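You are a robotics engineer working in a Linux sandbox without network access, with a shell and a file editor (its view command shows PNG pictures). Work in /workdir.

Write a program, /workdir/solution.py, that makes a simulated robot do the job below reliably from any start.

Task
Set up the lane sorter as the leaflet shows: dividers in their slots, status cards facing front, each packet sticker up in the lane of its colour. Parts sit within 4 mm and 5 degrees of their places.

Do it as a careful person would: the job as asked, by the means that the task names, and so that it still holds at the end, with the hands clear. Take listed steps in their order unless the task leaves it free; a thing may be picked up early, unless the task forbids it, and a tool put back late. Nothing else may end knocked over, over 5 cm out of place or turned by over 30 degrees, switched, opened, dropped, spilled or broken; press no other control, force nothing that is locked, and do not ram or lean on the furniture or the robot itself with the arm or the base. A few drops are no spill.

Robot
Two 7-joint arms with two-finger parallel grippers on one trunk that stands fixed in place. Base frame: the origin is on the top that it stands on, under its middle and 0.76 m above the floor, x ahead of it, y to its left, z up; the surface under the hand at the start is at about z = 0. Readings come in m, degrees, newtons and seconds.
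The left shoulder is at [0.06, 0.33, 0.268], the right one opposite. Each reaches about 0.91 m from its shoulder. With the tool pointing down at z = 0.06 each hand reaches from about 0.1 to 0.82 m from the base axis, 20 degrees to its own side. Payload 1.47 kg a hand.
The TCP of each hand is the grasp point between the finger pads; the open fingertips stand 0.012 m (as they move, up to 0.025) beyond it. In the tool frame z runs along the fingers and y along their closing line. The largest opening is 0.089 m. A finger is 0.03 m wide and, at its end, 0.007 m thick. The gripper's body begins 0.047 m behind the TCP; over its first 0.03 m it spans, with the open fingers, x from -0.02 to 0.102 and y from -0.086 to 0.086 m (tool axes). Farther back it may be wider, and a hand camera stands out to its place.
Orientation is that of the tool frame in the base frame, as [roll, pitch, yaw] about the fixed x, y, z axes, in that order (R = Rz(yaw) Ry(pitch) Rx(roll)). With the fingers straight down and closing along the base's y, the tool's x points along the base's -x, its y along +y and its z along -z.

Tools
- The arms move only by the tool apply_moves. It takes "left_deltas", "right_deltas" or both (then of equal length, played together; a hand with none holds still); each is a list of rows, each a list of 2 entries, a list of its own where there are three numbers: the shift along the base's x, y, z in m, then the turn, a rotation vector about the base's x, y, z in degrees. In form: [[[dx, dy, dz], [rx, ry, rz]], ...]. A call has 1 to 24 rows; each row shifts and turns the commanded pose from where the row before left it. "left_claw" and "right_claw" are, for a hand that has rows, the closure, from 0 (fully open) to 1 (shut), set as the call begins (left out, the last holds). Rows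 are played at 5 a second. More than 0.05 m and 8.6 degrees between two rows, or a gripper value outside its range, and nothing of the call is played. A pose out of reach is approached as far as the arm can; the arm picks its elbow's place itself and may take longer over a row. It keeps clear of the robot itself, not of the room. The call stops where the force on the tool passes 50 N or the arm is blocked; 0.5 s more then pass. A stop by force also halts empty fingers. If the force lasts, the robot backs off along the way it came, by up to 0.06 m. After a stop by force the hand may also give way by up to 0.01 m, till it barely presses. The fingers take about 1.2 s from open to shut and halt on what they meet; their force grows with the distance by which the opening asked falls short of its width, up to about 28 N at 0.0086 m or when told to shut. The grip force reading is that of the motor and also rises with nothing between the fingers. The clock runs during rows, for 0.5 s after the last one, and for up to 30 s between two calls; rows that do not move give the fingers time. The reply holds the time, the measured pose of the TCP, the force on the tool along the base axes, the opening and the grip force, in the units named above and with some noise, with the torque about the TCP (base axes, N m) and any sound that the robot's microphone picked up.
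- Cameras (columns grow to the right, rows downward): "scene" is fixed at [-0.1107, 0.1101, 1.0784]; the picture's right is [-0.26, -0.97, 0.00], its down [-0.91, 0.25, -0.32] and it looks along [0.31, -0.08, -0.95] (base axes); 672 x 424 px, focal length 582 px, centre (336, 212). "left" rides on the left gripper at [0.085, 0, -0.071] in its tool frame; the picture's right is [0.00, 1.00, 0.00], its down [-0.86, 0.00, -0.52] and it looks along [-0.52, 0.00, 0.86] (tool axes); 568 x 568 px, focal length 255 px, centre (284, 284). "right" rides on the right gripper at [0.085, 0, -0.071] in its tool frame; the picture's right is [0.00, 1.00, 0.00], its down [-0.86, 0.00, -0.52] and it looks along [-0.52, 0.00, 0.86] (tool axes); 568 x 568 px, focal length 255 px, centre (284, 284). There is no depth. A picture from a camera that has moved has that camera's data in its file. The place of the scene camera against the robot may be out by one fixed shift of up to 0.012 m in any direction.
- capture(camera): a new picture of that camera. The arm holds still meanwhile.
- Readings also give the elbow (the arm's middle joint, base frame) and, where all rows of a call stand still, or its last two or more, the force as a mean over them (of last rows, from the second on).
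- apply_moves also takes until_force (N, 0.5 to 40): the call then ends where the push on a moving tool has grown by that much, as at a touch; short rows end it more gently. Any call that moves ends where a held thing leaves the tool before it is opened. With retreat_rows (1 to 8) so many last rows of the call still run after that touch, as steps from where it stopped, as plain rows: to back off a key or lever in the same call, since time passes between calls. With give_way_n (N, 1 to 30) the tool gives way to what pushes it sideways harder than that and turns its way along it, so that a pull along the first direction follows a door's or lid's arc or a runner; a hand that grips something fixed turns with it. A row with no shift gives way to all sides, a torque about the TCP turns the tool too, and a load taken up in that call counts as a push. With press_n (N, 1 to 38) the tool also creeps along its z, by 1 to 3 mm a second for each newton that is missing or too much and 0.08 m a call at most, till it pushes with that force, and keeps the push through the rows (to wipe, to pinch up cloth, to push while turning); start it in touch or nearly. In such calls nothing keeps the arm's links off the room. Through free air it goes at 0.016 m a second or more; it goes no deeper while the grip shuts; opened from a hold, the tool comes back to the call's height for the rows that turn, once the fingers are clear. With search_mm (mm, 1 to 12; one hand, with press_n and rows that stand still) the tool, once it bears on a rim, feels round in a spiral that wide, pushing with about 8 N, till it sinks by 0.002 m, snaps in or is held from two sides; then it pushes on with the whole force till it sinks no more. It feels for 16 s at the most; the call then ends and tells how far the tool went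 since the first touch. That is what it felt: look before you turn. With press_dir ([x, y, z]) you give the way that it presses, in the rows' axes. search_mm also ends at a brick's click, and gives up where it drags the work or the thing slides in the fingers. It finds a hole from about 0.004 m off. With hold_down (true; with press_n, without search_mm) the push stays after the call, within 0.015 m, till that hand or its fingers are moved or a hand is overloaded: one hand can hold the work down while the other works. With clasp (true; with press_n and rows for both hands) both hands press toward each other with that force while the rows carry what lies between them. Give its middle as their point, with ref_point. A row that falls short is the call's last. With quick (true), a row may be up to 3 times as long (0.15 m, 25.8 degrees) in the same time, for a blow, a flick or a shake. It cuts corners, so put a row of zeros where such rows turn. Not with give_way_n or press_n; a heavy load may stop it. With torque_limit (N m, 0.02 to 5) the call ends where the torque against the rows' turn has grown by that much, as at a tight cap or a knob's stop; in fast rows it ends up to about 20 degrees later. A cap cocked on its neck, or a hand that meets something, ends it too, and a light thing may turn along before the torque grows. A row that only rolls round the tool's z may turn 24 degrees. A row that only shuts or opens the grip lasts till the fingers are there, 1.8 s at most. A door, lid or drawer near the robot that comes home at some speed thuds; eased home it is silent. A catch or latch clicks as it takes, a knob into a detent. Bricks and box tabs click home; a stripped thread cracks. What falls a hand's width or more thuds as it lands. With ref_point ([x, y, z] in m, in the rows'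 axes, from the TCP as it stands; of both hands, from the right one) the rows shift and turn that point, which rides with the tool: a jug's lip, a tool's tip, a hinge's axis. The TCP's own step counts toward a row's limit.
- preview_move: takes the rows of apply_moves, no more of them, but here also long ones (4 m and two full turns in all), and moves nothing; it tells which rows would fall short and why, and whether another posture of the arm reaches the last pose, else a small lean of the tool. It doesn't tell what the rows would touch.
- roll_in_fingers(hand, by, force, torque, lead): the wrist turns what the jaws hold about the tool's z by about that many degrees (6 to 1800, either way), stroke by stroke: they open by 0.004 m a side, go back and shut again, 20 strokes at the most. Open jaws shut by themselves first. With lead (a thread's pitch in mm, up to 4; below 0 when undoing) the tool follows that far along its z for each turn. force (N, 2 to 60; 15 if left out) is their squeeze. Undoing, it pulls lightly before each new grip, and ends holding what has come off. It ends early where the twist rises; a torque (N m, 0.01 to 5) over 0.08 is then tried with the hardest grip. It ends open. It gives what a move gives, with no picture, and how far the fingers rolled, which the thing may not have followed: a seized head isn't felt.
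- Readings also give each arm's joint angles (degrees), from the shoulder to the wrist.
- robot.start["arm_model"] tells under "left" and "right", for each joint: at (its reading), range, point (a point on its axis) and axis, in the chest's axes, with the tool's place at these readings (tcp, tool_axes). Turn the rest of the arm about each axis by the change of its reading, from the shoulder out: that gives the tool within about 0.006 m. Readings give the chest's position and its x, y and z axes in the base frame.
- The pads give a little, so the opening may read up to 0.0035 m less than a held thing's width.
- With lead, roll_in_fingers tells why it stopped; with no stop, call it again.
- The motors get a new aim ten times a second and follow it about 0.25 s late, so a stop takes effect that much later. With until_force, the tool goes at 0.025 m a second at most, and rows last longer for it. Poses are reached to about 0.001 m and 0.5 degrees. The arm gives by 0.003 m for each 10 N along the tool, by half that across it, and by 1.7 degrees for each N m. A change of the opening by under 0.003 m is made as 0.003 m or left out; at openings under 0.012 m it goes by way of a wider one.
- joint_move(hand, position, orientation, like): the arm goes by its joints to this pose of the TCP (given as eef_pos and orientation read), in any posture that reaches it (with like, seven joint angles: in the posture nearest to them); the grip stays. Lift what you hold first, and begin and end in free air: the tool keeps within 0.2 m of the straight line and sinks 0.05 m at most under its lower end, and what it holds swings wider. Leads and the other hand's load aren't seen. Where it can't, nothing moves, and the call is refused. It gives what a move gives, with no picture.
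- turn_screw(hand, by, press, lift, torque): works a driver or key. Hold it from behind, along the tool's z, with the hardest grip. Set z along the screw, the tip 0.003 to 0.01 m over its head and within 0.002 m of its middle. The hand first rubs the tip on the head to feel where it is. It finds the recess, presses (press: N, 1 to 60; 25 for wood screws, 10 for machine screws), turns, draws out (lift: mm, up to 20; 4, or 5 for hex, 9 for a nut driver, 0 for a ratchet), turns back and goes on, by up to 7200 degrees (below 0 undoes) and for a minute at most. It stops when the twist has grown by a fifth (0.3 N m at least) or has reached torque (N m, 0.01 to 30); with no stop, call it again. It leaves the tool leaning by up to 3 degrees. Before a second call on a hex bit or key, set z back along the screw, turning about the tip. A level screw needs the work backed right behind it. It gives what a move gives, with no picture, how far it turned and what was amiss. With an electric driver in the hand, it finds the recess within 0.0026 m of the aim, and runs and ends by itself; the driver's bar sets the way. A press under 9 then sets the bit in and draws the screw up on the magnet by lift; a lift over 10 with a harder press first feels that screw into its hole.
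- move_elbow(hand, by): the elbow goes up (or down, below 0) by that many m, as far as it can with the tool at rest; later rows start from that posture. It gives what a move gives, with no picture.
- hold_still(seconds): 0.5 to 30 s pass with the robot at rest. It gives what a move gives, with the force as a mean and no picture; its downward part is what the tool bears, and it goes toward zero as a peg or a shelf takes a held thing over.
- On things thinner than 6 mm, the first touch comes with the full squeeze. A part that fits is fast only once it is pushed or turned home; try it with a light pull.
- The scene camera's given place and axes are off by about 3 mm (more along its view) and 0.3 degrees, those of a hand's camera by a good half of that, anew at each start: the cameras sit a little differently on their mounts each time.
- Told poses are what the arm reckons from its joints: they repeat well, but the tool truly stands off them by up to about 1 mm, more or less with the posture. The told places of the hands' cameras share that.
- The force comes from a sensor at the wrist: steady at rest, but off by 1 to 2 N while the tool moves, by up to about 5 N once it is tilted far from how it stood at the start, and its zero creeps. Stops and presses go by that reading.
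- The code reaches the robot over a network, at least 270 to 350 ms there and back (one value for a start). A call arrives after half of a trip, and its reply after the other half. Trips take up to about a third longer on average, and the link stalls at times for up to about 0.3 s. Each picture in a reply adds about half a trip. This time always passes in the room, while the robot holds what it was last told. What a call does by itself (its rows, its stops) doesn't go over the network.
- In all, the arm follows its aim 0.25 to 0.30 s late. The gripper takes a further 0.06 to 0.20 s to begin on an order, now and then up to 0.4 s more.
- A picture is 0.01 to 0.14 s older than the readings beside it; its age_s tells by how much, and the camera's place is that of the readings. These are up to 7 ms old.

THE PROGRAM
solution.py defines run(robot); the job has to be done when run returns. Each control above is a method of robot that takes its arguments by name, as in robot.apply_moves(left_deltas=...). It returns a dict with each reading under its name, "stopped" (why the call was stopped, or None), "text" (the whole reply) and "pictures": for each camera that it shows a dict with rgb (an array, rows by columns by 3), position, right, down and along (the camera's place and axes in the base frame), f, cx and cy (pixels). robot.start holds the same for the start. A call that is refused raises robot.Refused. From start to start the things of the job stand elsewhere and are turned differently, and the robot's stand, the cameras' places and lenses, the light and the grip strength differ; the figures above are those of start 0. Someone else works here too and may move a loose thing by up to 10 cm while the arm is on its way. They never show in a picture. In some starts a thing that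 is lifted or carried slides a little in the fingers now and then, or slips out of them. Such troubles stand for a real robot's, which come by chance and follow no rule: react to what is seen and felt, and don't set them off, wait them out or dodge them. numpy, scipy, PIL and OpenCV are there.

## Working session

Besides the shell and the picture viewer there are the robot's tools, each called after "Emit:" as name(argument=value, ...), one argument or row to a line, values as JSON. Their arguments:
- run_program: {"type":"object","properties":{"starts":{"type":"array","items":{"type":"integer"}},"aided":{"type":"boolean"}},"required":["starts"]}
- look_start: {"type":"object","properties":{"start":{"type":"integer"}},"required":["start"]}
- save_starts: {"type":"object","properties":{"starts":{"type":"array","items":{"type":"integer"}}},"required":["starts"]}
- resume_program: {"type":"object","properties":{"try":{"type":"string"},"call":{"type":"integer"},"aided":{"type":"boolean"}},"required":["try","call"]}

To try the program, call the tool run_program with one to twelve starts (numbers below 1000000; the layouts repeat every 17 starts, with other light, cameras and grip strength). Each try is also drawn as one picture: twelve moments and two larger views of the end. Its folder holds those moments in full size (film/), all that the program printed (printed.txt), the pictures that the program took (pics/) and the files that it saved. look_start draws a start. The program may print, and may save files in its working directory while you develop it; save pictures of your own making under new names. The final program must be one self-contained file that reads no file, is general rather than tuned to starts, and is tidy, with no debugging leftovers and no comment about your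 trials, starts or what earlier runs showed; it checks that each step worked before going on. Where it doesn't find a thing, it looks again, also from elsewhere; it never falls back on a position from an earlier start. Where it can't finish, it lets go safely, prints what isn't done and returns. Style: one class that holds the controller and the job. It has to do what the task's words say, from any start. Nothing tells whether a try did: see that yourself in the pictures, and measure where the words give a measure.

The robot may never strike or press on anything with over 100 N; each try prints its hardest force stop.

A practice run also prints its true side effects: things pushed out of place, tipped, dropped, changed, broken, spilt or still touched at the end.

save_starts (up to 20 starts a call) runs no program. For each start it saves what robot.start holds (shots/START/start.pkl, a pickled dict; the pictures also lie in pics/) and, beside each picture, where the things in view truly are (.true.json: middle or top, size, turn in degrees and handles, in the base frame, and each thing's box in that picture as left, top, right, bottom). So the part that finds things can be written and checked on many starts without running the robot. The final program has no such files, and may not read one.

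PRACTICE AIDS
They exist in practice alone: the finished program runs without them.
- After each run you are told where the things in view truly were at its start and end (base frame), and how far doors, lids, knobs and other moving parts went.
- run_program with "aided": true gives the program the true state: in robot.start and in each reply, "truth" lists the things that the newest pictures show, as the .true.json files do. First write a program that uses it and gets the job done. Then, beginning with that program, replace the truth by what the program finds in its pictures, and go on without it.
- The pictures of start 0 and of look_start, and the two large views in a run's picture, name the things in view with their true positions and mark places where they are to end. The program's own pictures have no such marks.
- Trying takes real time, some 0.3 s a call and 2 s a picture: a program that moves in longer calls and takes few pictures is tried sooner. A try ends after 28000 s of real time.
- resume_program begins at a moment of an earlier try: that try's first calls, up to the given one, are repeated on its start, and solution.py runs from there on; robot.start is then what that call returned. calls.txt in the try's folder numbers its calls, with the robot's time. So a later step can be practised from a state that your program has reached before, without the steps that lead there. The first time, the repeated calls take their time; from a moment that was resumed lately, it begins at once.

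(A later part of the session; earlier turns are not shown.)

```bash
cd /workdir && wc -l dev/core.py && sed -n 1,330p dev/core.py
```

```text
1002 dev/core.py
"""Set up the lane sorter as its leaflet shows: dividers, then status cards, then packets.

Every thing is modelled as a few convex blocks. It is found in the hand cameras' pictures by
trying poses against colour maps, and measured by fitting its edges to those in the picture.
Poses are 4 x 4 matrices in m; the sizes of the things are listed in mm.
"""
from itertools import permutations, product
from types import SimpleNamespace as Record

import cv2
import numpy as np
from scipy.optimize import least_squares
from scipy.spatial.transform import Rotation

MM = 0.001
X, Y, Z, YAW, PITCH, ROLL = range(6)

# Rough colour of each kind of surface.
LOOKS = {
    'table': (55, 58, 66), 'grey': (180, 180, 180), 'black': (28, 28, 28),
    'paper': (220, 220, 220), 'rim': (195, 205, 220), 'clear': (70, 70, 70),
    'kraft': (175, 140, 85), 'yellow': (220, 190, 35), 'blue': (75, 135, 220),
    'green': (65, 175, 85), 'red': (220, 70, 60),
}
LOOK_NAMES = list(LOOKS)
PALETTE = np.array(list(LOOKS.values()), float)
COLOURS = ('yellow', 'blue', 'green', 'red')

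# The sorter: x runs from the low front wall to the card holders, y to the left.
FLOOR = 14.5
LANES = (142.5, 47.5, -47.5, -142.5)
DIVIDER_SEATS = (-95, 0, 95)
CARD_SEAT_X, CARD_SEAT_Z = 85, 75
# The rack's slots, the packets (length, width, height) and the leaflet's view from above.
DIVIDER_SLOTS = [(0, y, 9) for y in (5, 50, 95)]
CARD_SLOTS = [(x, -68.5, 9) for x in (-75, -25, 25, 75)]
PACKETS = {'yellow': (124, 52, 40), 'blue': (130, 50, 31),
           'green': (120, 54, 35), 'red': (126, 48, 46)}
TRAY_FLOOR = 4
PRINT_CONTRAST = 0.17
LEAFLET_LEAN = 60
LEAFLET_STICKERS = [(54.5, y) for y in (-89.4, -118.9, -148.5, -178.0)]

# A hand's frame is the tool's, flipped so that z points up and the camera sits at -x.
TOOL_DOWN = np.diag([-1.0, 1.0, -1.0])
FULL_OPENING = 0.089
SHOULDER_X, SHOULDER_Y = 0.06, 0.33
WRIST_MIDDLE = -15
CARRY_Z = 0.22
OPEN_X = 0.26  # from here outward a hand can turn without meeting the robot

BLOCK_FACES = ((0, 1, 3, 2), (4, 6, 7, 5), (0, 4, 5, 1), (2, 3, 7, 6), (0, 2, 6, 4), (1, 5, 7, 3))
BLOCK_EDGES = [(a, a + bit) for a in range(8) for bit in (1, 2, 4) if not a & bit]


class LaneSorterJob:
    """The controller and the job."""

    def __init__(self, robot):
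        self.robot = robot
        self.left, self.right = (
            Record(side=side, sign=sign, parent=None, load=None, mount=np.zeros(6))
            for side, sign in (('left', 1), ('right', -1)))
        self.take_readings(robot.start)
        self.base = self.model_base()
        self.rack = self.model_rack()
        self.leaflet = self.model_leaflet()
        self.dividers = [self.model_divider(number) for number in (1, 2, 3)]
        self.cards = {colour: self.model_card(colour) for colour in COLOURS}
        self.packets = {colour: self.model_packet(colour) for colour in COLOURS}
        self.parts = [*self.dividers, *self.cards.values(), *self.packets.values()]

    # ---- The job ---------------------------------------------------------------------------

    def run(self):
        try:
            self.prepare()
            for _ in range(3):
                for part in self.parts:
                    if not part.done:
                        self.install(part)
                if self.inspect():
                    break
        except (RuntimeError, self.robot.Refused) as trouble:
            print(f'Stopped: {trouble}.')
        self.finish()

    def prepare(self):
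        """Find the sorter, read the leaflet and give each part its seat."""
        self.use(self.right)
        self.locate(self.right, self.base, (0.29, 0.0))
        self.calibrate(self.right)
        order = self.read_leaflet()
        print('Lanes from left to right:', ', '.join(order))
        for divider, y in zip(self.dividers, DIVIDER_SEATS):
            divider.seat = self.pose_mm(0, y, FLOOR)
        for colour, y in zip(order, LANES):
            self.cards[colour].seat = self.pose_mm(CARD_SEAT_X, y, CARD_SEAT_Z)
            self.packets[colour].seat = self.pose_mm(0, y, FLOOR)
        self.parts = [*self.dividers, *(self.cards[colour] for colour in order),
                      *(self.packets[colour] for colour in order)]
        self.use(self.left)
        self.calibrate(self.left)

    def calibrate(self, hand):
        """Learn how the hand's camera sits on its mount, from three views of the sorter."""
        for attempt in range(3):
            x, y = self.base.local[:2, 3]
            views, poses = [], []
            for aside, z, yaw in ((0.06, 0.22, 30), (0, 0.28, 120), (-0.06, 0.22, 210)):
                self.travel(hand, self.pose(max(x, OPEN_X), y + hand.sign * aside, z,
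                                            hand.sign * (yaw + 15 * attempt)))
                views.append(self.look(hand))
                if self.track(self.base, views[-1]):
                    poses.append(self.base.local)
            if len(poses) == 3 and all(self.difference(poses[0], pose)[0] < 0.012
                                       for pose in poses):
                self.refine(self.base, views, (X, Y, YAW), hand)
                if self.refine(self.base, views, (X, Y, YAW), hand) > self.base.agreement:
                    return
            hand.mount = np.zeros(6)
            self.locate(hand, self.base, (x, y))
        raise RuntimeError(f'the views of the {hand.side} camera do not agree')

    def read_leaflet(self):
        """The colours of the lanes from left to right, from the leaflet's view from above."""
        x, y = self.base.local[:2, 3]
        for ahead, aside in ((0.14, -0.05), (0.2, -0.1), (0.08, 0.05), (0.14, -0.2), (0.14, 0.2)):
            self.travel(self.right, self.pose(min(x + ahead, 0.48), y + aside, 0.32, 0, -20))
            view = self.look(self.right)
            if not self.search(self.leaflet, view, (x + 0.2, y), 0.22):
                continue
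            maps = self.colour_maps(view)
            pixels = self.project(view, self.carry(self.leaflet.local, self.leaflet.stickers))
            for order in permutations(COLOURS):
                if all(self.lookup(maps[colour], pixel) > 0.3
                       for colour, pixel in zip(order, pixels)):
                    return order
        raise RuntimeError('the leaflet cannot be read')

    def install(self, part):
        """Bring a part to its seat; after any trouble look for it anew and start over."""
        hand = part.hand
        self.use(hand)
        lost = part.local is None
        for _ in range(8):
            if lost:
                self.find(hand, part)
            try:
                self.pick(hand, part)
                self.place(hand, part)
                part.done = self.check(hand, part)
                if part.done:
                    return
                print(f'The {part.name} does not sit right yet.')
                lost = False
            except RuntimeError as trouble:
                print(f'The {part.name}: {trouble}.')
                self.put_back(hand)
                lost = True
        raise RuntimeError(f'the {part.name} will not go to its seat')

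    def pick(self, hand, part):
        grip = self.choose_grip(hand, part)
        in_sorter = part.parent is self.base
        opening = part.width + (0.008 if in_sorter and part.kind == 'packet' else 0.02)
        view = self.look_at(hand, part, grip, opening)
        if not self.track(part, view):
            raise RuntimeError('it is not where it was')
        if part.kind == 'card':
            self.turn_by_print(part, view)
            grip = self.choose_grip(hand, part)
        self.travel(hand, self.upright(self.where(part) @ grip, 0.19))
        self.reach(hand, self.upright(self.where(part) @ grip, rise=0.04))
        self.confirm(hand, part)
        goal = self.upright(self.where(part) @ grip)
        if self.feel_down(hand, goal, 3) and hand.local[Z, 3] > goal[Z, 3] + 0.004:
            raise RuntimeError('the fingers met something')
        self.confirm(hand, part)
        self.set_opening(hand, part.width - 0.006 if part.kind == 'packet' else 0)
        if not self.holds(hand, part):
            self.set_opening(hand, opening)
            raise RuntimeError('the grip missed')
        part.origin = Record(parent=part.parent, local=part.local, opening=opening)
        self.attach(part, hand)
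        hand.load = part
        # The fingers centre the part and square it up.
        held = np.linalg.inv(grip)
        held[(X, Z), 3] = part.local[(X, Z), 3]
        part.local = held
        self.move(hand, self.upright(hand.local, rise=0.035), step=0.015)

    def confirm(self, hand, part):
        """Make sure from close by that the part stands in line between the fingers."""
        free = {'divider': (Y, YAW), 'card': (X, YAW), 'packet': (X, Y, YAW, Z)}[part.kind]
        if not self.track(part, self.look(hand), free, reach=5):
            raise RuntimeError('it is not between the fingers')

    def place(self, hand, part):
        """Lower the held part into its seat, and let go once it bears there."""
        for attempt in range(4):
            goal = self.where(self.base) @ part.seat @ np.linalg.inv(part.local)
            viewpoint = self.upright(goal, 0.2 if part.kind == 'card' else 0.19)
            if part.kind == 'card':
                viewpoint[:2, 3] += 0.4 * (self.base.local[:2, 3] - viewpoint[:2, 3])
                viewpoint[Z, 3] = CARRY_Z
            self.travel(hand, viewpoint)
            view = self.look(hand)
            if not self.track(self.base, view):
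                self.locate(hand, self.base, self.base.local[:2, 3])
                continue
            if part.kind == 'packet' and not self.track(part, view, (Z, X, PITCH), reach=14):
                continue
            goal = self.where(self.base) @ part.seat @ np.linalg.inv(part.local)
            self.travel(hand, self.upright(goal, viewpoint[Z, 3]))
            clearance = {'divider': 0.085, 'card': 0.055, 'packet': 0.03}[part.kind]
            self.reach(hand, self.pose(z=clearance) @ goal)
            touched = self.feel_down(hand, self.pose(z=-0.006) @ goal,
                                     3 if part.kind == 'packet' else 5)
            # A plate that has slid down in the fingers bears early; the check after it tells.
            allowance = 0.005 if part.kind == 'packet' else 0.009 if attempt == 0 else 0.022
            if touched and hand.local[Z, 3] < goal[Z, 3] + allowance:
                self.let_go(hand, self.base)
                return
            print(f'The {part.name} did not come to rest in its seat; lifting it again.')
        raise RuntimeError('it does not go in')

    def check(self, hand, part):
        """Look at a part that was just let go, and say whether it sits in its seat."""
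        view = self.look_at(hand, part, np.linalg.inv(self.where(part)) @ hand.local)
        return self.is_seated(part, view, 0.0025)

    def is_seated(self, part, view, tolerance):
        before = part.local
        if part.kind == 'packet':
            seen = self.track(part, view, (X, Y, YAW, Z))
        else:
            part.local = part.seat
            seen = self.track(part, view, (Z, PITCH) if part.kind == 'divider' else (Z, ROLL, Y))
            if part.kind == 'card':
                self.turn_by_print(part, view)
            tolerance = 0.004
        distance, turn = self.difference(part.local, part.seat)
        if not seen:
            part.local = before
        return seen and distance < tolerance and turn < 3

    def inspect(self):
        """Look into each lane once more, and mark what has left its seat as not done."""
        hand = self.right
        self.use(hand)
        for packet in self.packets.values():
            grip = self.pose(z=packet.grip_z)
            view = self.look_at(hand, packet, grip, FULL_OPENING)
            for part in self.parts:
                if abs(part.seat[Y, 3] - packet.seat[Y, 3]) < 0.05:
                    part.doubted = not self.is_seated(part, view, 0.0035)
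                    if part.doubted:
                        print(f'The {part.name} looks out of place.')
        return all(part.done for part in self.parts)

    def finish(self):
        for hand in (self.left, self.right):
            try:
                self.put_back(hand)
                self.park(hand)
            except (RuntimeError, self.robot.Refused) as trouble:
                print(f'The {hand.side} hand could not be cleared away: {trouble}.')
        undone = [part.name for part in self.parts if not part.done]
        print('Not done: ' + ', '.join(undone) if undone else 'The lane sorter is set up.')

    # ---- Looking for things ----------------------------------------------------------------

    def locate(self, hand, thing, centre, z=0.0):
        """Search for a thing round a point, from one viewpoint after another."""
        x, y = centre
        before = thing.local
        for aside, height, yaw in ((0, 0.34, 20), (0, 0.3, 110), (0, 0.32, 200),
                                   (-0.15, 0.36, 160), (0.12, 0.38, 60)):
            self.travel(hand, self.pose(np.clip(x, OPEN_X, 0.42), y + hand.sign * aside, height,
                                        hand.sign * yaw))
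            if self.search(thing, self.look(hand), centre, 0.24, z):
                return
            thing.local = before
        raise RuntimeError(f'the {thing.name} is not to be seen')

    def find(self, hand, part):
        """Find a part that is still to be installed."""
        beside = self.base.local[:2, 3] + (0.05, hand.sign * 0.35)
        if part.kind == 'packet':
            centre = beside if part.local is None else self.where(part)[:2, 3]
            self.locate(hand, part, centre, TRAY_FLOOR * MM)
            return
        self.locate(hand, self.rack, beside if self.rack.local is None else self.rack.local[:2, 3])
        for aside, yaw in ((-0.04, 180), (0.02, 150), (-0.08, 90)):
            x, y = self.rack.local[:2, 3]
            self.travel(hand, self.pose(max(x, OPEN_X), y + aside, CARRY_Z, yaw))
            view = self.look(hand)
            self.track(self.rack, view)
            if self.take_stock(view, part):
                return
        raise RuntimeError(f'the {part.name} is not in the rack')

    def take_stock(self, view, wanted):
        """Tell the plates that are not yet installed their slots; say whether one is the wanted."""
        waiting = [part for part in self.parts if part.kind != 'packet' and not part.done]
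        for part in waiting:
            part.parent, part.local = self.rack, None
        slots = list(DIVIDER_SLOTS)
        for part in waiting:
            if part.kind == 'card':
                poses = [self.rack.local @ self.pose_mm(*slot) for slot in CARD_SLOTS]
                places = np.array([(*pose[:2, 3], self.angles(pose)[0]) for pose in poses])
                scores = self.probe(part, view, places, poses[0][Z, 3])
                choices = [CARD_SLOTS[index] for index in np.argsort(-scores)]
            else:
                choices = slots
            while choices and part.local is None:
                part.local = self.pose_mm(*choices.pop(0))
                if not self.track(part, view):
                    part.local = None
        return wanted.local is not None

    def look_at(self, hand, part, grip, opening=None):
        """A view of a part from above, of a plate from a little aside; it finds the sorter too."""
        for _ in range(3):
            viewpoint = self.upright(self.where(part) @ grip, 0.21)
            if part.kind != 'packet':
                centre = self.base.local[:2, 3] if part.parent is self.base else (1, 0)
                aside = viewpoint[:2, Y] * 0.06
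```

```bash
cd /workdir && sed -n 330,680p dev/core.py
```

```text
                aside = viewpoint[:2, Y] * 0.06
                viewpoint[:2, 3] += aside * np.copysign(1, aside @ (centre - viewpoint[:2, 3]))
            self.travel(hand, viewpoint, opening)
            view = self.look(hand)
            if part.parent is not self.base or self.track(self.base, view):
                return view
            self.locate(hand, self.base, self.base.local[:2, 3])
        raise RuntimeError('the sorter cannot be made out')

    # ---- Gripping --------------------------------------------------------------------------

    def choose_grip(self, hand, part):
        """The hand's pose in the part's frame that suits both taking it and seating it."""
        seats = [part.seat]
        if part.kind == 'divider':
            seats.append(part.seat @ self.pose(yaw=180))
        choices = []
        for yaw, seat in product(part.grip_yaws, seats):
            grip = self.pose(z=part.grip_z, yaw=yaw)
            goal = self.base.local @ seat @ grip
            over_cards = (seat @ grip)[X, X] < -0.5 and any(c.done for c in self.cards.values())
            if not over_cards:
                strain = self.strain(hand, self.where(part) @ grip) + self.strain(hand, goal)
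                choices.append((strain, grip, seat, goal))
        choices.sort(key=lambda choice: choice[0])
        _, grip, part.seat, _ = next(
            (choice for choice in choices if self.in_reach(hand, choice[3])), choices[0])
        return grip

    def set_opening(self, hand, opening):
        self.move(hand, hand.local, opening=opening)

    @staticmethod
    def holds(hand, part):
        return max(part.width - 0.0045, 0.001) < hand.opening < part.width + 0.004

    def let_go(self, hand, support):
        part, hand.load = hand.load, None
        self.attach(part, support)
        self.set_opening(hand, part.width + (0.005 if part.kind == 'packet' else 0.018))

    def put_back(self, hand):
        """Set down what the hand still holds where it was taken from."""
        part = hand.load
        if part is None:
            return
        support = part.origin.parent
        pose = part.origin.local if support is None else support.local @ part.origin.local
        goal = pose @ np.linalg.inv(part.local)
        self.travel(hand, self.upright(goal, CARRY_Z))
        self.reach(hand, self.pose(z=0.06) @ goal)
        self.feel_down(hand, self.pose(z=-0.006) @ goal, 3)
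        self.let_go(hand, support)

    # ---- Poses -----------------------------------------------------------------------------

    @staticmethod
    def pose(x=0.0, y=0.0, z=0.0, yaw=0.0, pitch=0.0, roll=0.0):
        matrix = np.eye(4)
        matrix[:3, :3] = Rotation.from_euler('ZYX', (yaw, pitch, roll), degrees=True).as_matrix()
        matrix[:3, 3] = x, y, z
        return matrix

    def pose_mm(self, x=0.0, y=0.0, z=0.0, *angles):
        return self.pose(x * MM, y * MM, z * MM, *angles)

    @staticmethod
    def angles(pose):
        """Yaw, pitch and roll of a pose."""
        return Rotation.from_matrix(pose[:3, :3]).as_euler('ZYX', degrees=True)

    @staticmethod
    def carry(pose, points):
        return points @ pose[:3, :3].T + pose[:3, 3]

    @staticmethod
    def difference(first, second):
        """Distance (m) and turn (degrees) between two poses."""
        turn = Rotation.from_matrix(first[:3, :3].T @ second[:3, :3]).magnitude()
        return np.linalg.norm(first[:3, 3] - second[:3, 3]), np.degrees(turn)

    def where(self, thing):
        """Pose in the robot's frame; a thing rides with its parent: rack, sorter or hand."""
        return thing.local if thing.parent is None else self.where(thing.parent) @ thing.local

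    def attach(self, thing, parent):
        pose = self.where(thing)
        thing.parent = parent
        thing.local = pose if parent is None else np.linalg.inv(self.where(parent)) @ pose

    # ---- Models ----------------------------------------------------------------------------

    @staticmethod
    def block(xs, ys, zs):
        return np.array(list(product(sorted(xs), sorted(ys), sorted(zs))), float)

    @staticmethod
    def fence(xs, ys, z, margin):
        """Pairs of points, just inside and just outside a rectangle's sides."""
        steps = (np.arange(8) + 1) / 9
        pairs = []
        for step, side in product(steps, (0, 1)):
            inward = margin * np.array((1, -1)) * (1 - 2 * side)
            pairs.append([(xs[side] + d, np.interp(step, (0, 1), ys), z) for d in inward])
            pairs.append([(np.interp(step, (0, 1), xs), ys[side] + d, z) for d in inward])
        return np.array(pairs)

    @staticmethod
    def model(name, blocks, probes, agreement=0.5, corner_radius=0, **details):
        """A thing made of blocks (corners, look or six looks), with probes to find it by.

        A probe is a colour map's name, a weight, and pairs of points of which the first
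        is higher in that map than the second. Agreement is the share of its edges that
        must show in a picture for it to count as seen.
        """
        planes, looks, points, directions = [], [], [], []
        for corners, look in blocks:
            faces = corners[np.array(BLOCK_FACES)] * MM
            normals = np.cross(faces[:, 2] - faces[:, 0], faces[:, 3] - faces[:, 1])
            normals /= np.linalg.norm(normals, axis=1, keepdims=True)
            planes.append(np.c_[normals, -(normals * faces.mean(1)).sum(1)])
            looks.append([LOOK_NAMES.index(each) for each in np.broadcast_to(look, 6)])
            for start, end in corners[np.array(BLOCK_EDGES)]:
                length = np.linalg.norm(end - start)
                straight = length - 2 * corner_radius
                count = int(straight / 4)
                for step in range(count):
                    direction = (end - start) / length
                    distance = corner_radius + straight * (step + 0.5) / count
                    points.append((start + direction * distance) * MM)
                    directions.append(direction)
        return Record(
            name=name, parent=None, local=None, planes=np.array(planes), looks=np.array(looks),
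            corners=np.concatenate([corners for corners, _ in blocks]) * MM,
            points=np.array(points), directions=np.array(directions), agreement=agreement,
            probes=[(key, weight, np.array(pairs, float) * MM) for key, weight, pairs in probes],
            **details)

    def model_base(self):
        blocks = [(self.block((-88, 90), (-198, 198), (0, FLOOR)), 'grey'),
                  (self.block((-88, -80), (-198, 198), (FLOOR, 28)), 'grey'),
                  (self.block((80, 90), (-198, 198), (FLOOR, 75.5)), 'grey')]
        for side in (-1, 1):
            wall = self.block((-80, 80), (190 * side, 198 * side), (FLOOR, 70))
            wall[[1, 3], Z] = 40
            blocks.append((wall, 'grey'))
        for y in DIVIDER_SEATS:
            blocks.append((self.block((-80, -71), (y - 5.6, y + 5.6), (FLOOR, 40)), 'black'))
            blocks.append((self.block((71, 80), (y - 5.6, y + 5.6), (FLOOR, 56)), 'black'))
        for y in LANES:
            blocks.append((self.block((86.5, 90), (y - 43.5, y + 43.5), (75.5, 105)), 'black'))
            blocks.append((self.block((80, 86.5), (y - 36, y + 36), (75.5, 80)), 'black'))
            for side in (-1, 1):
                post = self.block((80, 86.5), (y + 36 * side, y + 43.5 * side), (75.5, 104))
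                blocks.append((post, 'black'))
        walls = self.fence((-88, 86), (-198, 198), 0, 12)
        walls[..., Z] = np.interp(walls[..., X], (-76, -60, 74), (28, 44, 74))
        holders = [((55, y + d, 50), (86, y + d, 92)) for y in LANES for d in (-25, 25)]
        ribs = [((x, y + d, z), (x, y, z))
                for y in DIVIDER_SEATS for d in (-25, 25) for x, z in ((-75, 36), (75, 48))]
        probes = [('light', 0.65, walls), ('light', 0.2, holders), ('light', 0.15, ribs)]
        return self.model('sorter base', blocks, probes, agreement=0.4)

    def model_rack(self):
        blocks = [(self.block((-100, 100), (-115, 115), (8.8, 9)), 'kraft')]
        for (x, y, z), side in product(CARD_SLOTS, (-1, 1)):
            clip = self.block((x + 1.5 * side, x + 5.5 * side), (y - 31, y + 31), (z, z + 18))
            blocks.append((clip, 'kraft'))
        cards = [((x, y + d, z + 45), (x, d - y, z + 45))
                 for x, y, z in CARD_SLOTS for d in (-20, 20)]
        probes = [('kraft', 0.7, self.fence((-100, 100), (-115, 115), 9, 10)),
                  ('vivid', 0.3, cards)]
        return self.model('rack', blocks, probes, agreement=0.3)

    def model_leaflet(self):
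        """The sheet leans back from its lower edge, which is at the origin."""
        lean = self.pose(z=8, pitch=-LEAFLET_LEAN)
        sheet = self.carry(lean, self.block((0, 297), (-210, 210), (-1, 0)))
        border = self.carry(lean, self.fence((0, 297), (-210, 210), 0, 14))
        stickers = self.carry(lean, np.array([(*spot, 0) for spot in LEAFLET_STICKERS])) * MM
        return self.model('leaflet', [(sheet, 'paper')], [('light', 1, border)], agreement=0.15,
                          stickers=stickers)

    def model_divider(self, number):
        plate = self.block((-79, 79), (-1.5, 1.5), (0, 65))
        looks = ('rim', 'rim', 'clear', 'clear', 'rim', 'rim')
        return self.model(f'divider {number}', [(plate, looks)], [], corner_radius=6,
                          kind='divider', hand=self.left, width=0.003, height=0.065,
                          grip_z=0.066, grip_yaws=(0, 180), done=False)

    def model_card(self, colour):
        """The print is on the face toward -x."""
        plate = self.block((-1, 1), (-39, 39), (0, 60))
        border = self.fence((-39, 39), (15, 60), 0, 8)[..., (Z, X, Y)]
        return self.model(f'{colour} card', [(plate, colour)], [(colour, 1, border)],
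                          kind='card', hand=self.left, width=0.002, height=0.06,
                          grip_z=0.063, grip_yaws=(90, 270), done=False)

    def model_packet(self, colour):
        """The sticker is at the end toward -x, the white label at the other."""
        length, width, height = PACKETS[colour]
        sticker = -0.243 * length + np.array((-23, 23)), (-21, 21)
        label = 0.228 * length + np.array((-28, 28)), (-18, 18)
        box = self.block((-length / 2, length / 2), (-width / 2, width / 2), (0, height))
        blocks = [(box, 'kraft'), (self.block(*sticker, (height, height + 0.1)), colour),
                  (self.block(*label, (height, height + 0.1)), 'paper')]
        probes = [(colour, 0.6, self.fence(*sticker, height, 6)),
                  ('light', 0.4, self.fence(*label, height, 5))]
        depth = max(12, height - 22)
        grip_z = (height - depth) * MM + self.fingertip(width * MM)
        return self.model(f'{colour} packet', blocks, probes,
                          kind='packet', hand=self.right, width=width * MM, height=height * MM,
                          grip_z=grip_z, grip_yaws=(0,), done=False)

    @staticmethod
    def fingertip(opening):
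        """How far the fingertips stand beyond the TCP at this opening."""
        return np.sqrt(0.055 ** 2 - (opening / 2 - 0.009) ** 2) - 0.0299

    # ---- Pictures --------------------------------------------------------------------------

    def look(self, hand):
        """A new view of the hand's camera, with a mask of what the gripper leaves free."""
        self.take_readings(self.robot.hold_still(seconds=0.5))
        picture = self.robot.capture(camera=hand.side)['pictures'][hand.side]
        told = np.eye(4)
        axes = np.array([picture['right'], picture['down'], picture['along']], float).T
        told[:3, :3] = Rotation.from_matrix(axes).as_matrix()
        told[:3, 3] = picture['position']
        image = cv2.GaussianBlur(picture['rgb'].astype(np.float32), (0, 0), 0.7)
        view = Record(hand=hand, told=told, image=image, focal=picture['f'], maps=None,
                      centre=np.array([picture['cx'], picture['cy']]) - 0.5)
        half, tip = hand.opening / 2, -self.fingertip(hand.opening)
        knuckle = tip + 0.061
        pieces = [self.block((-0.021, 0.02), (-0.04, 0.04), (0.047, 0.07))]
        for side in (-1, 1):
            finger = self.block((-0.016, 0.016), (0, 1), (tip, tip + 0.036))
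            finger[:, Y] = side * (half + np.tile((0, 0, 0.008, 0.017), 2))
            link = self.block((-0.016, 0.016), (0, 1), (tip + 0.036, knuckle + 0.012))
            link[:, Y] = side * np.tile((half, 0.008, half + 0.026, half + 0.034), 2)
            pieces += [finger, link]
        blocked = np.zeros(image.shape[:2], np.uint8)
        for piece in pieces:
            pixels = self.project(view, self.carry(hand.local, piece))
            cv2.fillConvexPoly(blocked, cv2.convexHull(pixels.round().astype(np.int32)), 1)
        blocked[int(view.centre[1] + 0.70 * view.focal):] = 1
        blocked[0] = blocked[:, 0] = blocked[:, -1] = 1
        view.free = cv2.dilate(blocked, np.ones((13, 13), np.uint8)) == 0
        return view

    def camera(self, view):
        """The camera's pose: the told one, corrected by how it sits on its mount."""
        return view.told @ self.pose_mm(*view.hand.mount)

    def project(self, view, points):
        camera = self.camera(view)
        seen = (points - camera[:3, 3]) @ camera[:3, :3]
        return seen[..., :2] / np.maximum(seen[..., 2:], 1e-4) * view.focal + view.centre

    @staticmethod
    def lookup(array, pixels):
        """Nearest values; pixels outside the picture take those of its border."""
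        rows = np.clip(pixels[..., 1] + 0.5, 0, array.shape[0] - 1).astype(int)
        columns = np.clip(pixels[..., 0] + 0.5, 0, array.shape[1] - 1).astype(int)
        return array[rows, columns]

    @staticmethod
    def chroma(rgb):
        return (rgb - rgb.mean(-1, keepdims=True)) / (rgb.sum(-1, keepdims=True) + 20)

    def colour_maps(self, view):
        """How much each pixel looks like each colour, like kraft, and light (0 to about 1)."""
        if view.maps is None:
            image = cv2.GaussianBlur(view.image, (0, 0), 1.0)
            chroma = self.chroma(image)
            view.maps = {}
            for name in (*COLOURS, 'kraft'):
                wanted = self.chroma(np.array(LOOKS[name], np.float32))
                size = np.linalg.norm(wanted)
                along = chroma @ wanted / size
                across = np.sqrt(np.maximum((chroma ** 2).sum(-1) - along ** 2, 0))
                view.maps[name] = np.clip((along - 1.5 * across) / size, 0, 1)
            view.maps['vivid'] = np.max([view.maps[name] for name in COLOURS], axis=0)
            view.maps['light'] = 0.5 * np.log(image.min(-1) + 15)
            for values in view.maps.values():
                values[~view.free] = np.nan
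        return view.maps

    def cast(self, view, pixels):
        """Depth, look and normal of the known surface that shows at each of these pixels."""
        camera = self.camera(view)
        rays = np.c_[(pixels - view.centre) / view.focal, np.ones(len(pixels))] @ camera[:3, :3].T
        depth = np.full(len(pixels), np.inf)
        look = np.full(len(pixels), LOOK_NAMES.index('table'))
        normal = np.zeros((len(pixels), 3))
        for thing in (self.base, self.rack, self.leaflet, *self.parts):
            if thing.local is None:
                continue
            inverse = np.linalg.inv(self.where(thing))
            height = thing.planes @ (inverse @ camera[:, 3])
            slope = (thing.planes[..., :3] @ (inverse[:3, :3] @ rays.T)) + 1e-12
            reach = -height[..., None] / slope
            entries = np.where(slope < 0, reach, -np.inf)
            entry, leave = entries.max(1), np.where(slope > 0, reach, np.inf).min(1)
            entry[(entry > leave) | (entry < 0)] = np.inf
            hit = np.flatnonzero(entry.min(0) < depth)
            block = entry[:, hit].argmin(0)
            face = entries[block, :, hit].argmax(1)
            depth[hit] = entry[block, hit]
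            look[hit] = thing.looks[block, face]
            normal[hit] = thing.planes[block, face, :3] @ inverse[:3, :3]
        return depth, look, normal

    def unhidden(self, view, points):
        """Indices of the points that neither the gripper nor a known thing hides."""
        pixels = self.project(view, points)
        free = np.flatnonzero(self.lookup(view.free, pixels))
        camera = self.camera(view)
        depth = (points[free] - camera[:3, 3]) @ camera[:3, 2]
        return free[self.cast(view, pixels[free])[0] > depth - 0.0005]

    def outline(self, view, thing):
        """The thing's edge points in sight, each with the change of colour to expect across it."""
        pose = self.where(thing)
        seen = self.unhidden(view, self.carry(pose, thing.points))
        points = thing.points[seen]
        pixels = self.project(view, self.carry(pose, points))
        along = self.project(view, self.carry(pose, points + MM * thing.directions[seen])) - pixels
        length = np.linalg.norm(along, axis=1)
        normals = along[:, ::-1] * (-1, 1) / (length[:, None] + 1e-9)
        ahead, behind = (self.cast(view, pixels + side * normals) for side in (0.8, -0.8))
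        level = (ahead[2] * behind[2]).sum(1) > 0.99
        level &= np.isclose(ahead[0], behind[0], atol=0.004)
        first, second = PALETTE[ahead[1]], PALETTE[behind[1]]
        plain = (ahead[1] == behind[1]) & (level | (first.max(1) < 75))
        hue = self.chroma(first) - self.chroma(second)
        tinted = np.linalg.norm(hue, axis=1) > 0.1
        hue[level] = (first - second)[level]
        hue /= np.linalg.norm(hue, axis=1, keepdims=True) + 1e-9
        shade = np.log(first.sum(1) / second.sum(1))
        weights = np.where(tinted[:, None], hue, np.where(shade < 0, -1, 1)[:, None] / 3)
        signed = tinted | (np.abs(shade) > 0.9)
        keep = (length > 0.25) & ~plain
        return Record(view=view, points=points[keep], normals=normals[keep],
                      weights=weights[keep], signed=signed[keep],
                      axis=np.abs(thing.directions[seen][keep]).argmax(1))

    def edge_pixels(self, outline, pose):
        return self.project(outline.view, self.carry(pose, outline.points))

    def edge_strength(self, outline, pose, radius):
```

```bash
cd /workdir && sed -n 680,1002p dev/core.py
```

```text
    def edge_strength(self, outline, pose, radius):
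        """Contrast of the expected kind at half-pixel steps across each edge point."""
        offsets = np.arange(-radius - 1, radius + 1.1, 0.5)
        line = (self.edge_pixels(outline, pose)[:, None]
                + offsets[:, None] * outline.normals[:, None])
        along = (outline.normals[:, ::-1] * (1, -1))[:, None]
        colours = sum(cv2.remap(outline.view.image, (line + step * along).astype(np.float32), None,
                                cv2.INTER_LINEAR) for step in (-1.5, 0, 1.5)) / 3
        profile = (colours * outline.weights[:, None]).sum(-1)
        level = colours.mean((1, 2))[:, None] + 25
        change = (profile[:, 4:] - profile[:, :-4]) / level
        return np.where(outline.signed[:, None], np.maximum(change, 0), np.abs(change))

    def nearest_edges(self, outline, pose, radius):
        """Offset (pixels) and strength of the picture's edge that goes with each edge point."""
        strength = self.edge_strength(outline, pose, radius + 0.5)
        before, middle, after = strength[:, :-2], strength[:, 1:-1], strength[:, 2:]
        offsets = np.arange(-radius, radius + 0.1, 0.5)
        peaks = middle * ((middle >= before) & (middle > after))
        best = (np.arange(len(peaks)), (peaks * np.exp(-(offsets / radius) ** 2)).argmax(1))
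        bend = np.minimum(before[best] - 2 * middle[best] + after[best], -1e-6)
        fraction = np.clip((before[best] - after[best]) / (2 * bend), -1, 1)
        return offsets[best[1]] + 0.5 * fraction, peaks[best]

    # ---- Finding and measuring -------------------------------------------------------------

    def shift(self, thing, free, steps):
        """A small move in the thing's frame; a step is a mm, or the turn that moves its end so."""
        size = np.abs(thing.corners).max() / MM
        values = np.zeros(6)
        values[list(free)] = steps
        return self.pose_mm(*values[:3], *np.degrees(values[3:] / size))

    def align(self, thing, view, free, reach):
        """Move the thing, by up to reach mm in three ways, to where its edges agree best."""
        outline, pose = self.outline(view, thing), self.where(thing)
        if len(outline.points) < 12:
            return
        free = free[:3]
        pixels = self.edge_pixels(outline, pose)
        rates = np.array([
            ((self.edge_pixels(outline, pose @ self.shift(thing, free, unit)) - pixels)
             * outline.normals).sum(1) for unit in np.eye(len(free))])
        trials = np.array(list(product(np.linspace(-reach, reach, 17), repeat=len(free))))
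        radius = int(min(reach * np.abs(rates).sum(0).max(), 30)) + 1
        strength = self.edge_strength(outline, pose, radius)
        votes = np.pad(strength / (strength + 0.15), ((0, 0), (1, 1)))
        columns = np.clip(2 * (trials @ rates + radius) + 1.5, 0, votes.shape[1] - 1).astype(int)
        scores = votes[np.arange(len(votes)), columns].mean(1)
        scores *= 1 - 0.03 * ((trials / reach) ** 2).sum(1)
        thing.local = thing.local @ self.shift(thing, free, trials[scores.argmax()])

    def refine(self, thing, views, free, hand=None):
        """Fit the thing's pose, and a hand's camera mount if given, to the views' edges.

        Returns the share of the clear-cut edge points that found an edge, in the worst view.
        """
        outlines = [self.outline(view, thing) for view in views]
        if min(outline.signed.sum() for outline in outlines) < 12:
            return 0.0
        start = thing.local
        values = np.r_[np.zeros(len(free)), hand.mount if hand else []]
        stiffness = np.r_[np.full(len(free), 0.15), (0.3, 0.3, 0.3, 3, 3, 3) if hand else []]

        def set_values(trial):
            thing.local = start @ self.shift(thing, free, trial[:len(free)])
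            if hand:
                hand.mount = trial[len(free):]

        def across(outline):
            return (self.edge_pixels(outline, self.where(thing)) * outline.normals).sum(1)

        def misfit(trial, goals, weights):
            set_values(trial)
            errors = np.concatenate([across(outline) for outline in outlines]) - goals
            return np.r_[errors * weights, trial * stiffness]

        for radius in (4, 3, 2, 2):
            found = [self.nearest_edges(each, self.where(thing), radius) for each in outlines]
            offsets, strengths = np.concatenate(found, axis=1)
            goals = np.concatenate([across(outline) for outline in outlines]) + offsets
            values = least_squares(misfit, values, loss='cauchy', f_scale=0.25 * radius,
                                   args=(goals, np.minimum(strengths / 0.15, 1)), max_nfev=12).x
            set_values(values)
        return min(self.agreement(outline, self.where(thing)) for outline in outlines)

    def agreement(self, outline, pose):
        """Share of the clear-cut edge points that lie on an edge, each direction counting alike."""
        offsets, strengths = self.nearest_edges(outline, pose, 2)
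        met = (np.abs(offsets) < 1.5) & (strengths > 0.05)
        overall = met[outline.signed].mean()
        groups = [met[outline.signed & (outline.axis == axis)] for axis in (X, Y, Z)]
        return min((group.sum() + 12 * overall) / (len(group) + 12) for group in groups)

    def fit(self, thing, view, free=(X, Y, YAW), reach=10):
        if reach > 12:
            self.align(thing, view, free, reach)
        self.align(thing, view, free, min(reach, 10))
        return self.refine(thing, [view], free)

    def probe(self, thing, view, places, z):
        """How well the picture's colours suit the thing at each (x, y, yaw) at height z."""
        maps = self.colour_maps(view)
        turn = np.radians(places[:, 2:])
        cos, sin = np.cos(turn), np.sin(turn)
        scores = 0
        for key, weight, pairs in thing.probes:
            x, y, height = pairs.reshape(-1, 3).T
            points = np.stack(np.broadcast_arrays(places[:, :1] + cos * x - sin * y,
                                                  places[:, 1:2] + sin * x + cos * y,
                                                  height + z), axis=-1)
            values = self.lookup(maps[key], self.project(view, points))
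            contrast = np.tanh(3 * (values[:, ::2] - values[:, 1::2]))
            count = len(pairs) - 0.6 * np.isnan(contrast).sum(1)
            scores = scores + weight * np.nansum(contrast, axis=1) / count
        return scores

    def search(self, thing, view, centre, half_range, z=0.0):
        """Look for the thing, in any heading, round a point; say whether it is found."""
        size = np.abs(thing.corners[:, :2]).max()
        step = np.array([0.007 + size / 30, 0.007 + size / 30, 8.0])
        offsets = np.arange(-half_range, half_range + step[0] / 2, step[0])
        places = np.array(list(product(centre[0] + offsets, centre[1] + offsets,
                                       np.arange(0, 360, step[2]))))
        scores = np.concatenate([self.probe(thing, view, chunk, z)
                                 for chunk in np.array_split(places, len(places) // 8000 + 1)])
        neighbours = np.array(list(product((0, -1, 1), repeat=3)))
        thing.parent, results = None, []
        for _ in range(5):
            place = places[scores.argmax()]
            apart = np.abs(places - place)
            turn = np.minimum(apart[:, 2], 360 - apart[:, 2])
            scores[(apart[:, :2].max(1) < size / 2) & (turn < 40)] = -np.inf
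            for scale in (0.5, 0.5, 0.25, 0.25):
                trials = place + neighbours * step * scale
                trial_scores = self.probe(thing, view, trials, z)
                place = trials[trial_scores.argmax()]
            thing.local = self.pose(place[0], place[1], z, place[2])
            share = self.fit(thing, view, reach=8 + size / MM / 14)
            results.append((share + trial_scores.max(), share, trial_scores.max(), thing.local))
        _, share, score, thing.local = max(results, key=lambda result: result[0])
        self.dbg = np.array([r[1:3] for r in results]).T.round(2).tolist()
        return share > thing.agreement and score > 0.4 and share + score > 1

    def track(self, thing, view, free=(X, Y, YAW), reach=10):
        """Fit the thing near where it was last; if it isn't there, change nothing."""
        before = thing.local
        found = self.fit(thing, view, free, reach) > thing.agreement
        if not found:
            thing.local = before
        return found

    def turn_by_print(self, card, view):
        """Turn the card's model round if the face in view says that the print is on the other."""
        pose = self.where(card)
        side = np.sign((np.linalg.inv(pose) @ self.camera(view))[X, 3])
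        contrasts = []
        for z in np.arange(31, 47, 2):
            row = self.carry(pose, MM * np.array([(side, y, z) for y in range(-30, 31)]))
            row = row[self.unhidden(view, row)]
            if len(row) > 30:
                brightness = self.lookup(view.image, self.project(view, row)).max(1)
                dark, bright = np.percentile(brightness, (10, 80))
                contrasts.append(1 - dark / bright)
        self.dbg = np.round(contrasts, 2)
        if len(contrasts) >= 3 and (np.mean(contrasts) > PRINT_CONTRAST) != (side < 0):
            card.local = card.local @ self.pose(yaw=180)

    # ---- Moving ----------------------------------------------------------------------------

    def take_readings(self, readings):
        """Keep the hands' state; raise if one of them has lost what it held."""
        for hand in (self.left, self.right):
            tool = Rotation.from_euler('xyz', readings[f'{hand.side}_orientation'], degrees=True)
            hand.local = np.eye(4)
            hand.local[:3, :3] = tool.as_matrix() @ TOOL_DOWN
            hand.local[:3, 3] = readings[f'{hand.side}_eef_pos']
            hand.opening = readings[f'{hand.side}_finger_gap']
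            hand.joints = readings[f'{hand.side}_joint angles']
        for hand in (self.left, self.right):
            if hand.load is not None and not self.holds(hand, hand.load):
                self.attach(hand.load, None)
                hand.load = None
                raise RuntimeError('it slipped out of the fingers')

    def upright(self, pose, z=None, rise=0.0):
        """The pose with the fingers straight down, at height z or raised by so much."""
        height = pose[Z, 3] + rise if z is None else z
        return self.pose(*pose[:2, 3], height, self.angles(pose)[0])

    @staticmethod
    def wrist_angle(hand, stance):
        """What the last joint reads at a stance while the elbow is up."""
        bearing = np.arctan2(stance[Y] - hand.sign * SHOULDER_Y, stance[X] - SHOULDER_X)
        return hand.sign * (stance[YAW] - np.degrees(bearing)) - 180

    def stance(self, hand, pose, wrist):
        """A pose as (x, y, z, yaw, pitch, roll), its yaw wound to bring the wrist near an angle."""
        stance = np.r_[pose[:3, 3], self.angles(pose)]
        stance[YAW] += hand.sign * 360 * round((wrist - self.wrist_angle(hand, stance)) / 360)
        return stance

    def strain(self, hand, pose):
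        """How awkward a pose is: the wrist near its end, or the camera near a shoulder."""
        wrist = self.wrist_angle(hand, self.stance(hand, pose, WRIST_MIDDLE))
        x, y, _ = self.carry(pose, np.array((-0.11, 0, 0)))
        room = np.hypot(x - SHOULDER_X, abs(y) - SHOULDER_Y)
        return (0.05 * abs(wrist) + max(abs(wrist - WRIST_MIDDLE) - 110, 0)
                + 2000 * max(0.15 - room, 0))

    def route(self, hand, goal):
        """Stances that lead to a pose: up, out into the open, across, in, and down."""
        start = self.stance(hand, hand.local, hand.joints[6])
        end = self.stance(hand, goal, hand.joints[6])
        if abs(self.wrist_angle(hand, end) - WRIST_MIDDLE) > 188:
            end = self.stance(hand, goal, WRIST_MIDDLE)
        across = np.linalg.norm(end[:2] - start[:2])
        turn = abs(end[YAW] - start[YAW])
        if across < 0.012 and turn < 5:
            return [start, end]
        height = max(start[Z], end[Z], CARRY_Z - 0.015)
        above_start, above_end = (np.r_[each[:2], height, each[3:]] for each in (start, end))
        stances = [above_start, above_end, end]
        if across > 0.12 or turn > 30:
            stances[1:1] = [np.r_[max(each[X], OPEN_X), each[1:]]
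                            for each in (above_start, above_end)]
        route = [start]
        for stance in stances:
            if np.abs((stance - route[-1]) / (MM, MM, MM, 0.5, 0.5, 0.5)).max() < 4:
                route[max(len(route) - 1, 1):] = [stance] if len(route) > 1 else []
            else:
                route.append(stance)
        return route

    def rows(self, start, end, step, turn=8):
        """Rows of at most so many m and degrees that lead from one stance to another."""
        change = end - start
        count = int(max(np.linalg.norm(change[:3]) / step, np.linalg.norm(change[3:]) / turn)) + 1
        poses = [self.pose(*stance) for stance in np.linspace(start, end, count + 1)]
        return [[(after[:3, 3] - before[:3, 3]).tolist(),
                 Rotation.from_matrix(after[:3, :3] @ before[:3, :3].T)
                 .as_rotvec(degrees=True).tolist()] for before, after in zip(poses, poses[1:])]

    def in_reach(self, hand, goal):
        route = self.route(hand, goal)
        rows = [row for start, end in zip(route, route[1:]) for row in self.rows(start, end, 1, 90)]
        return 'fall short' not in self.robot.preview_move(**{f'{hand.side}_deltas': rows})['text']

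    def go(self, hand, stance, step=0.04, opening=None, **options):
        """Go straight to a stance; return why the robot stopped, if it did."""
        rows = self.rows(self.stance(hand, hand.local, hand.joints[6]), stance, step)
        if opening is not None:
            options[f'{hand.side}_claw'] = float(np.clip(1 - opening / FULL_OPENING, 0, 1))
        for first in range(0, len(rows), 24):
            options[f'{hand.side}_deltas'] = rows[first:first + 24]
            reply = self.robot.apply_moves(**options)
            self.take_readings(reply)
            if reply['stopped']:
                return reply['stopped']
        return None

    def move(self, hand, goal, **options):
        """Go straight to a pose that is near."""
        return self.go(hand, self.stance(hand, goal, hand.joints[6]), **options)

    def is_at(self, hand, goal):
        distance, turn = self.difference(hand.local, goal)
        return distance < 0.004 and turn < 2

    def reach(self, hand, goal):
        """Go straight through free air to a pose that is near, and make sure to be there."""
        if self.move(hand, goal, step=0.025) or not self.is_at(hand, goal):
            raise RuntimeError('the hand did not get where it should')

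    def feel_down(self, hand, goal, force):
        """Go slowly to a pose; say whether the hand touched something on the way."""
        touched = self.move(hand, goal, step=0.005, until_force=force)
        if not touched and not self.is_at(hand, goal):
            raise RuntimeError('the arm cannot reach down')
        return bool(touched)

    def travel(self, hand, goal, opening=None):
        """Take the hand to a pose in free air, over everything that stands on the table."""
        route = self.route(hand, goal)
        for index, stance in enumerate(route[1:], 1):
            stopped = self.go(hand, stance, opening=opening if index == len(route) - 1 else None)
            if stopped:
                raise RuntimeError(f'the {hand.side} arm was stopped on its way')
            twisted = abs(hand.joints[2]) > 80 and stance[X] >= OPEN_X and stance[Z] > 0.2
            if twisted or not self.is_at(hand, self.pose(*stance)):
                self.change_posture(hand, stance)
        if opening is not None and abs(hand.opening - opening) > 0.003:
            self.set_opening(hand, opening)

    def change_posture(self, hand, stance):
        """Go to a stance by the joints, well above the table, in the posture with the elbow up."""
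        high = max(stance[Z], 0.3)
        self.move(hand, self.pose(z=high - hand.local[Z, 3]) @ hand.local)
        wrist = self.wrist_angle(hand, stance)
        like = [wrist + 180 - hand.sign * stance[YAW], -25, 0, hand.joints[3], 0, 75,
                np.clip(wrist, -170, 170)]
        tool = Rotation.from_matrix(self.pose(*stance)[:3, :3] @ TOOL_DOWN)
        try:
            self.take_readings(self.robot.joint_move(
                hand=hand.side, position=[float(stance[X]), float(stance[Y]), float(high)],
                orientation=tool.as_euler('xyz', degrees=True).tolist(),
                like=[float(angle) for angle in like]))
        except self.robot.Refused as refusal:
            raise RuntimeError(f'the {hand.side} arm cannot get there') from refusal
        self.reach(hand, self.pose(*stance))

    def park(self, hand):
        goal = self.pose(0.3, hand.sign * 0.5, 0.4, hand.sign * 170)
        if not self.is_at(hand, goal):
            self.travel(hand, goal)

    def use(self, hand):
        """Make room for this hand by parking the other."""
        self.park(self.right if hand is self.left else self.left)


def run(robot):
    LaneSorterJob(robot).run()
```

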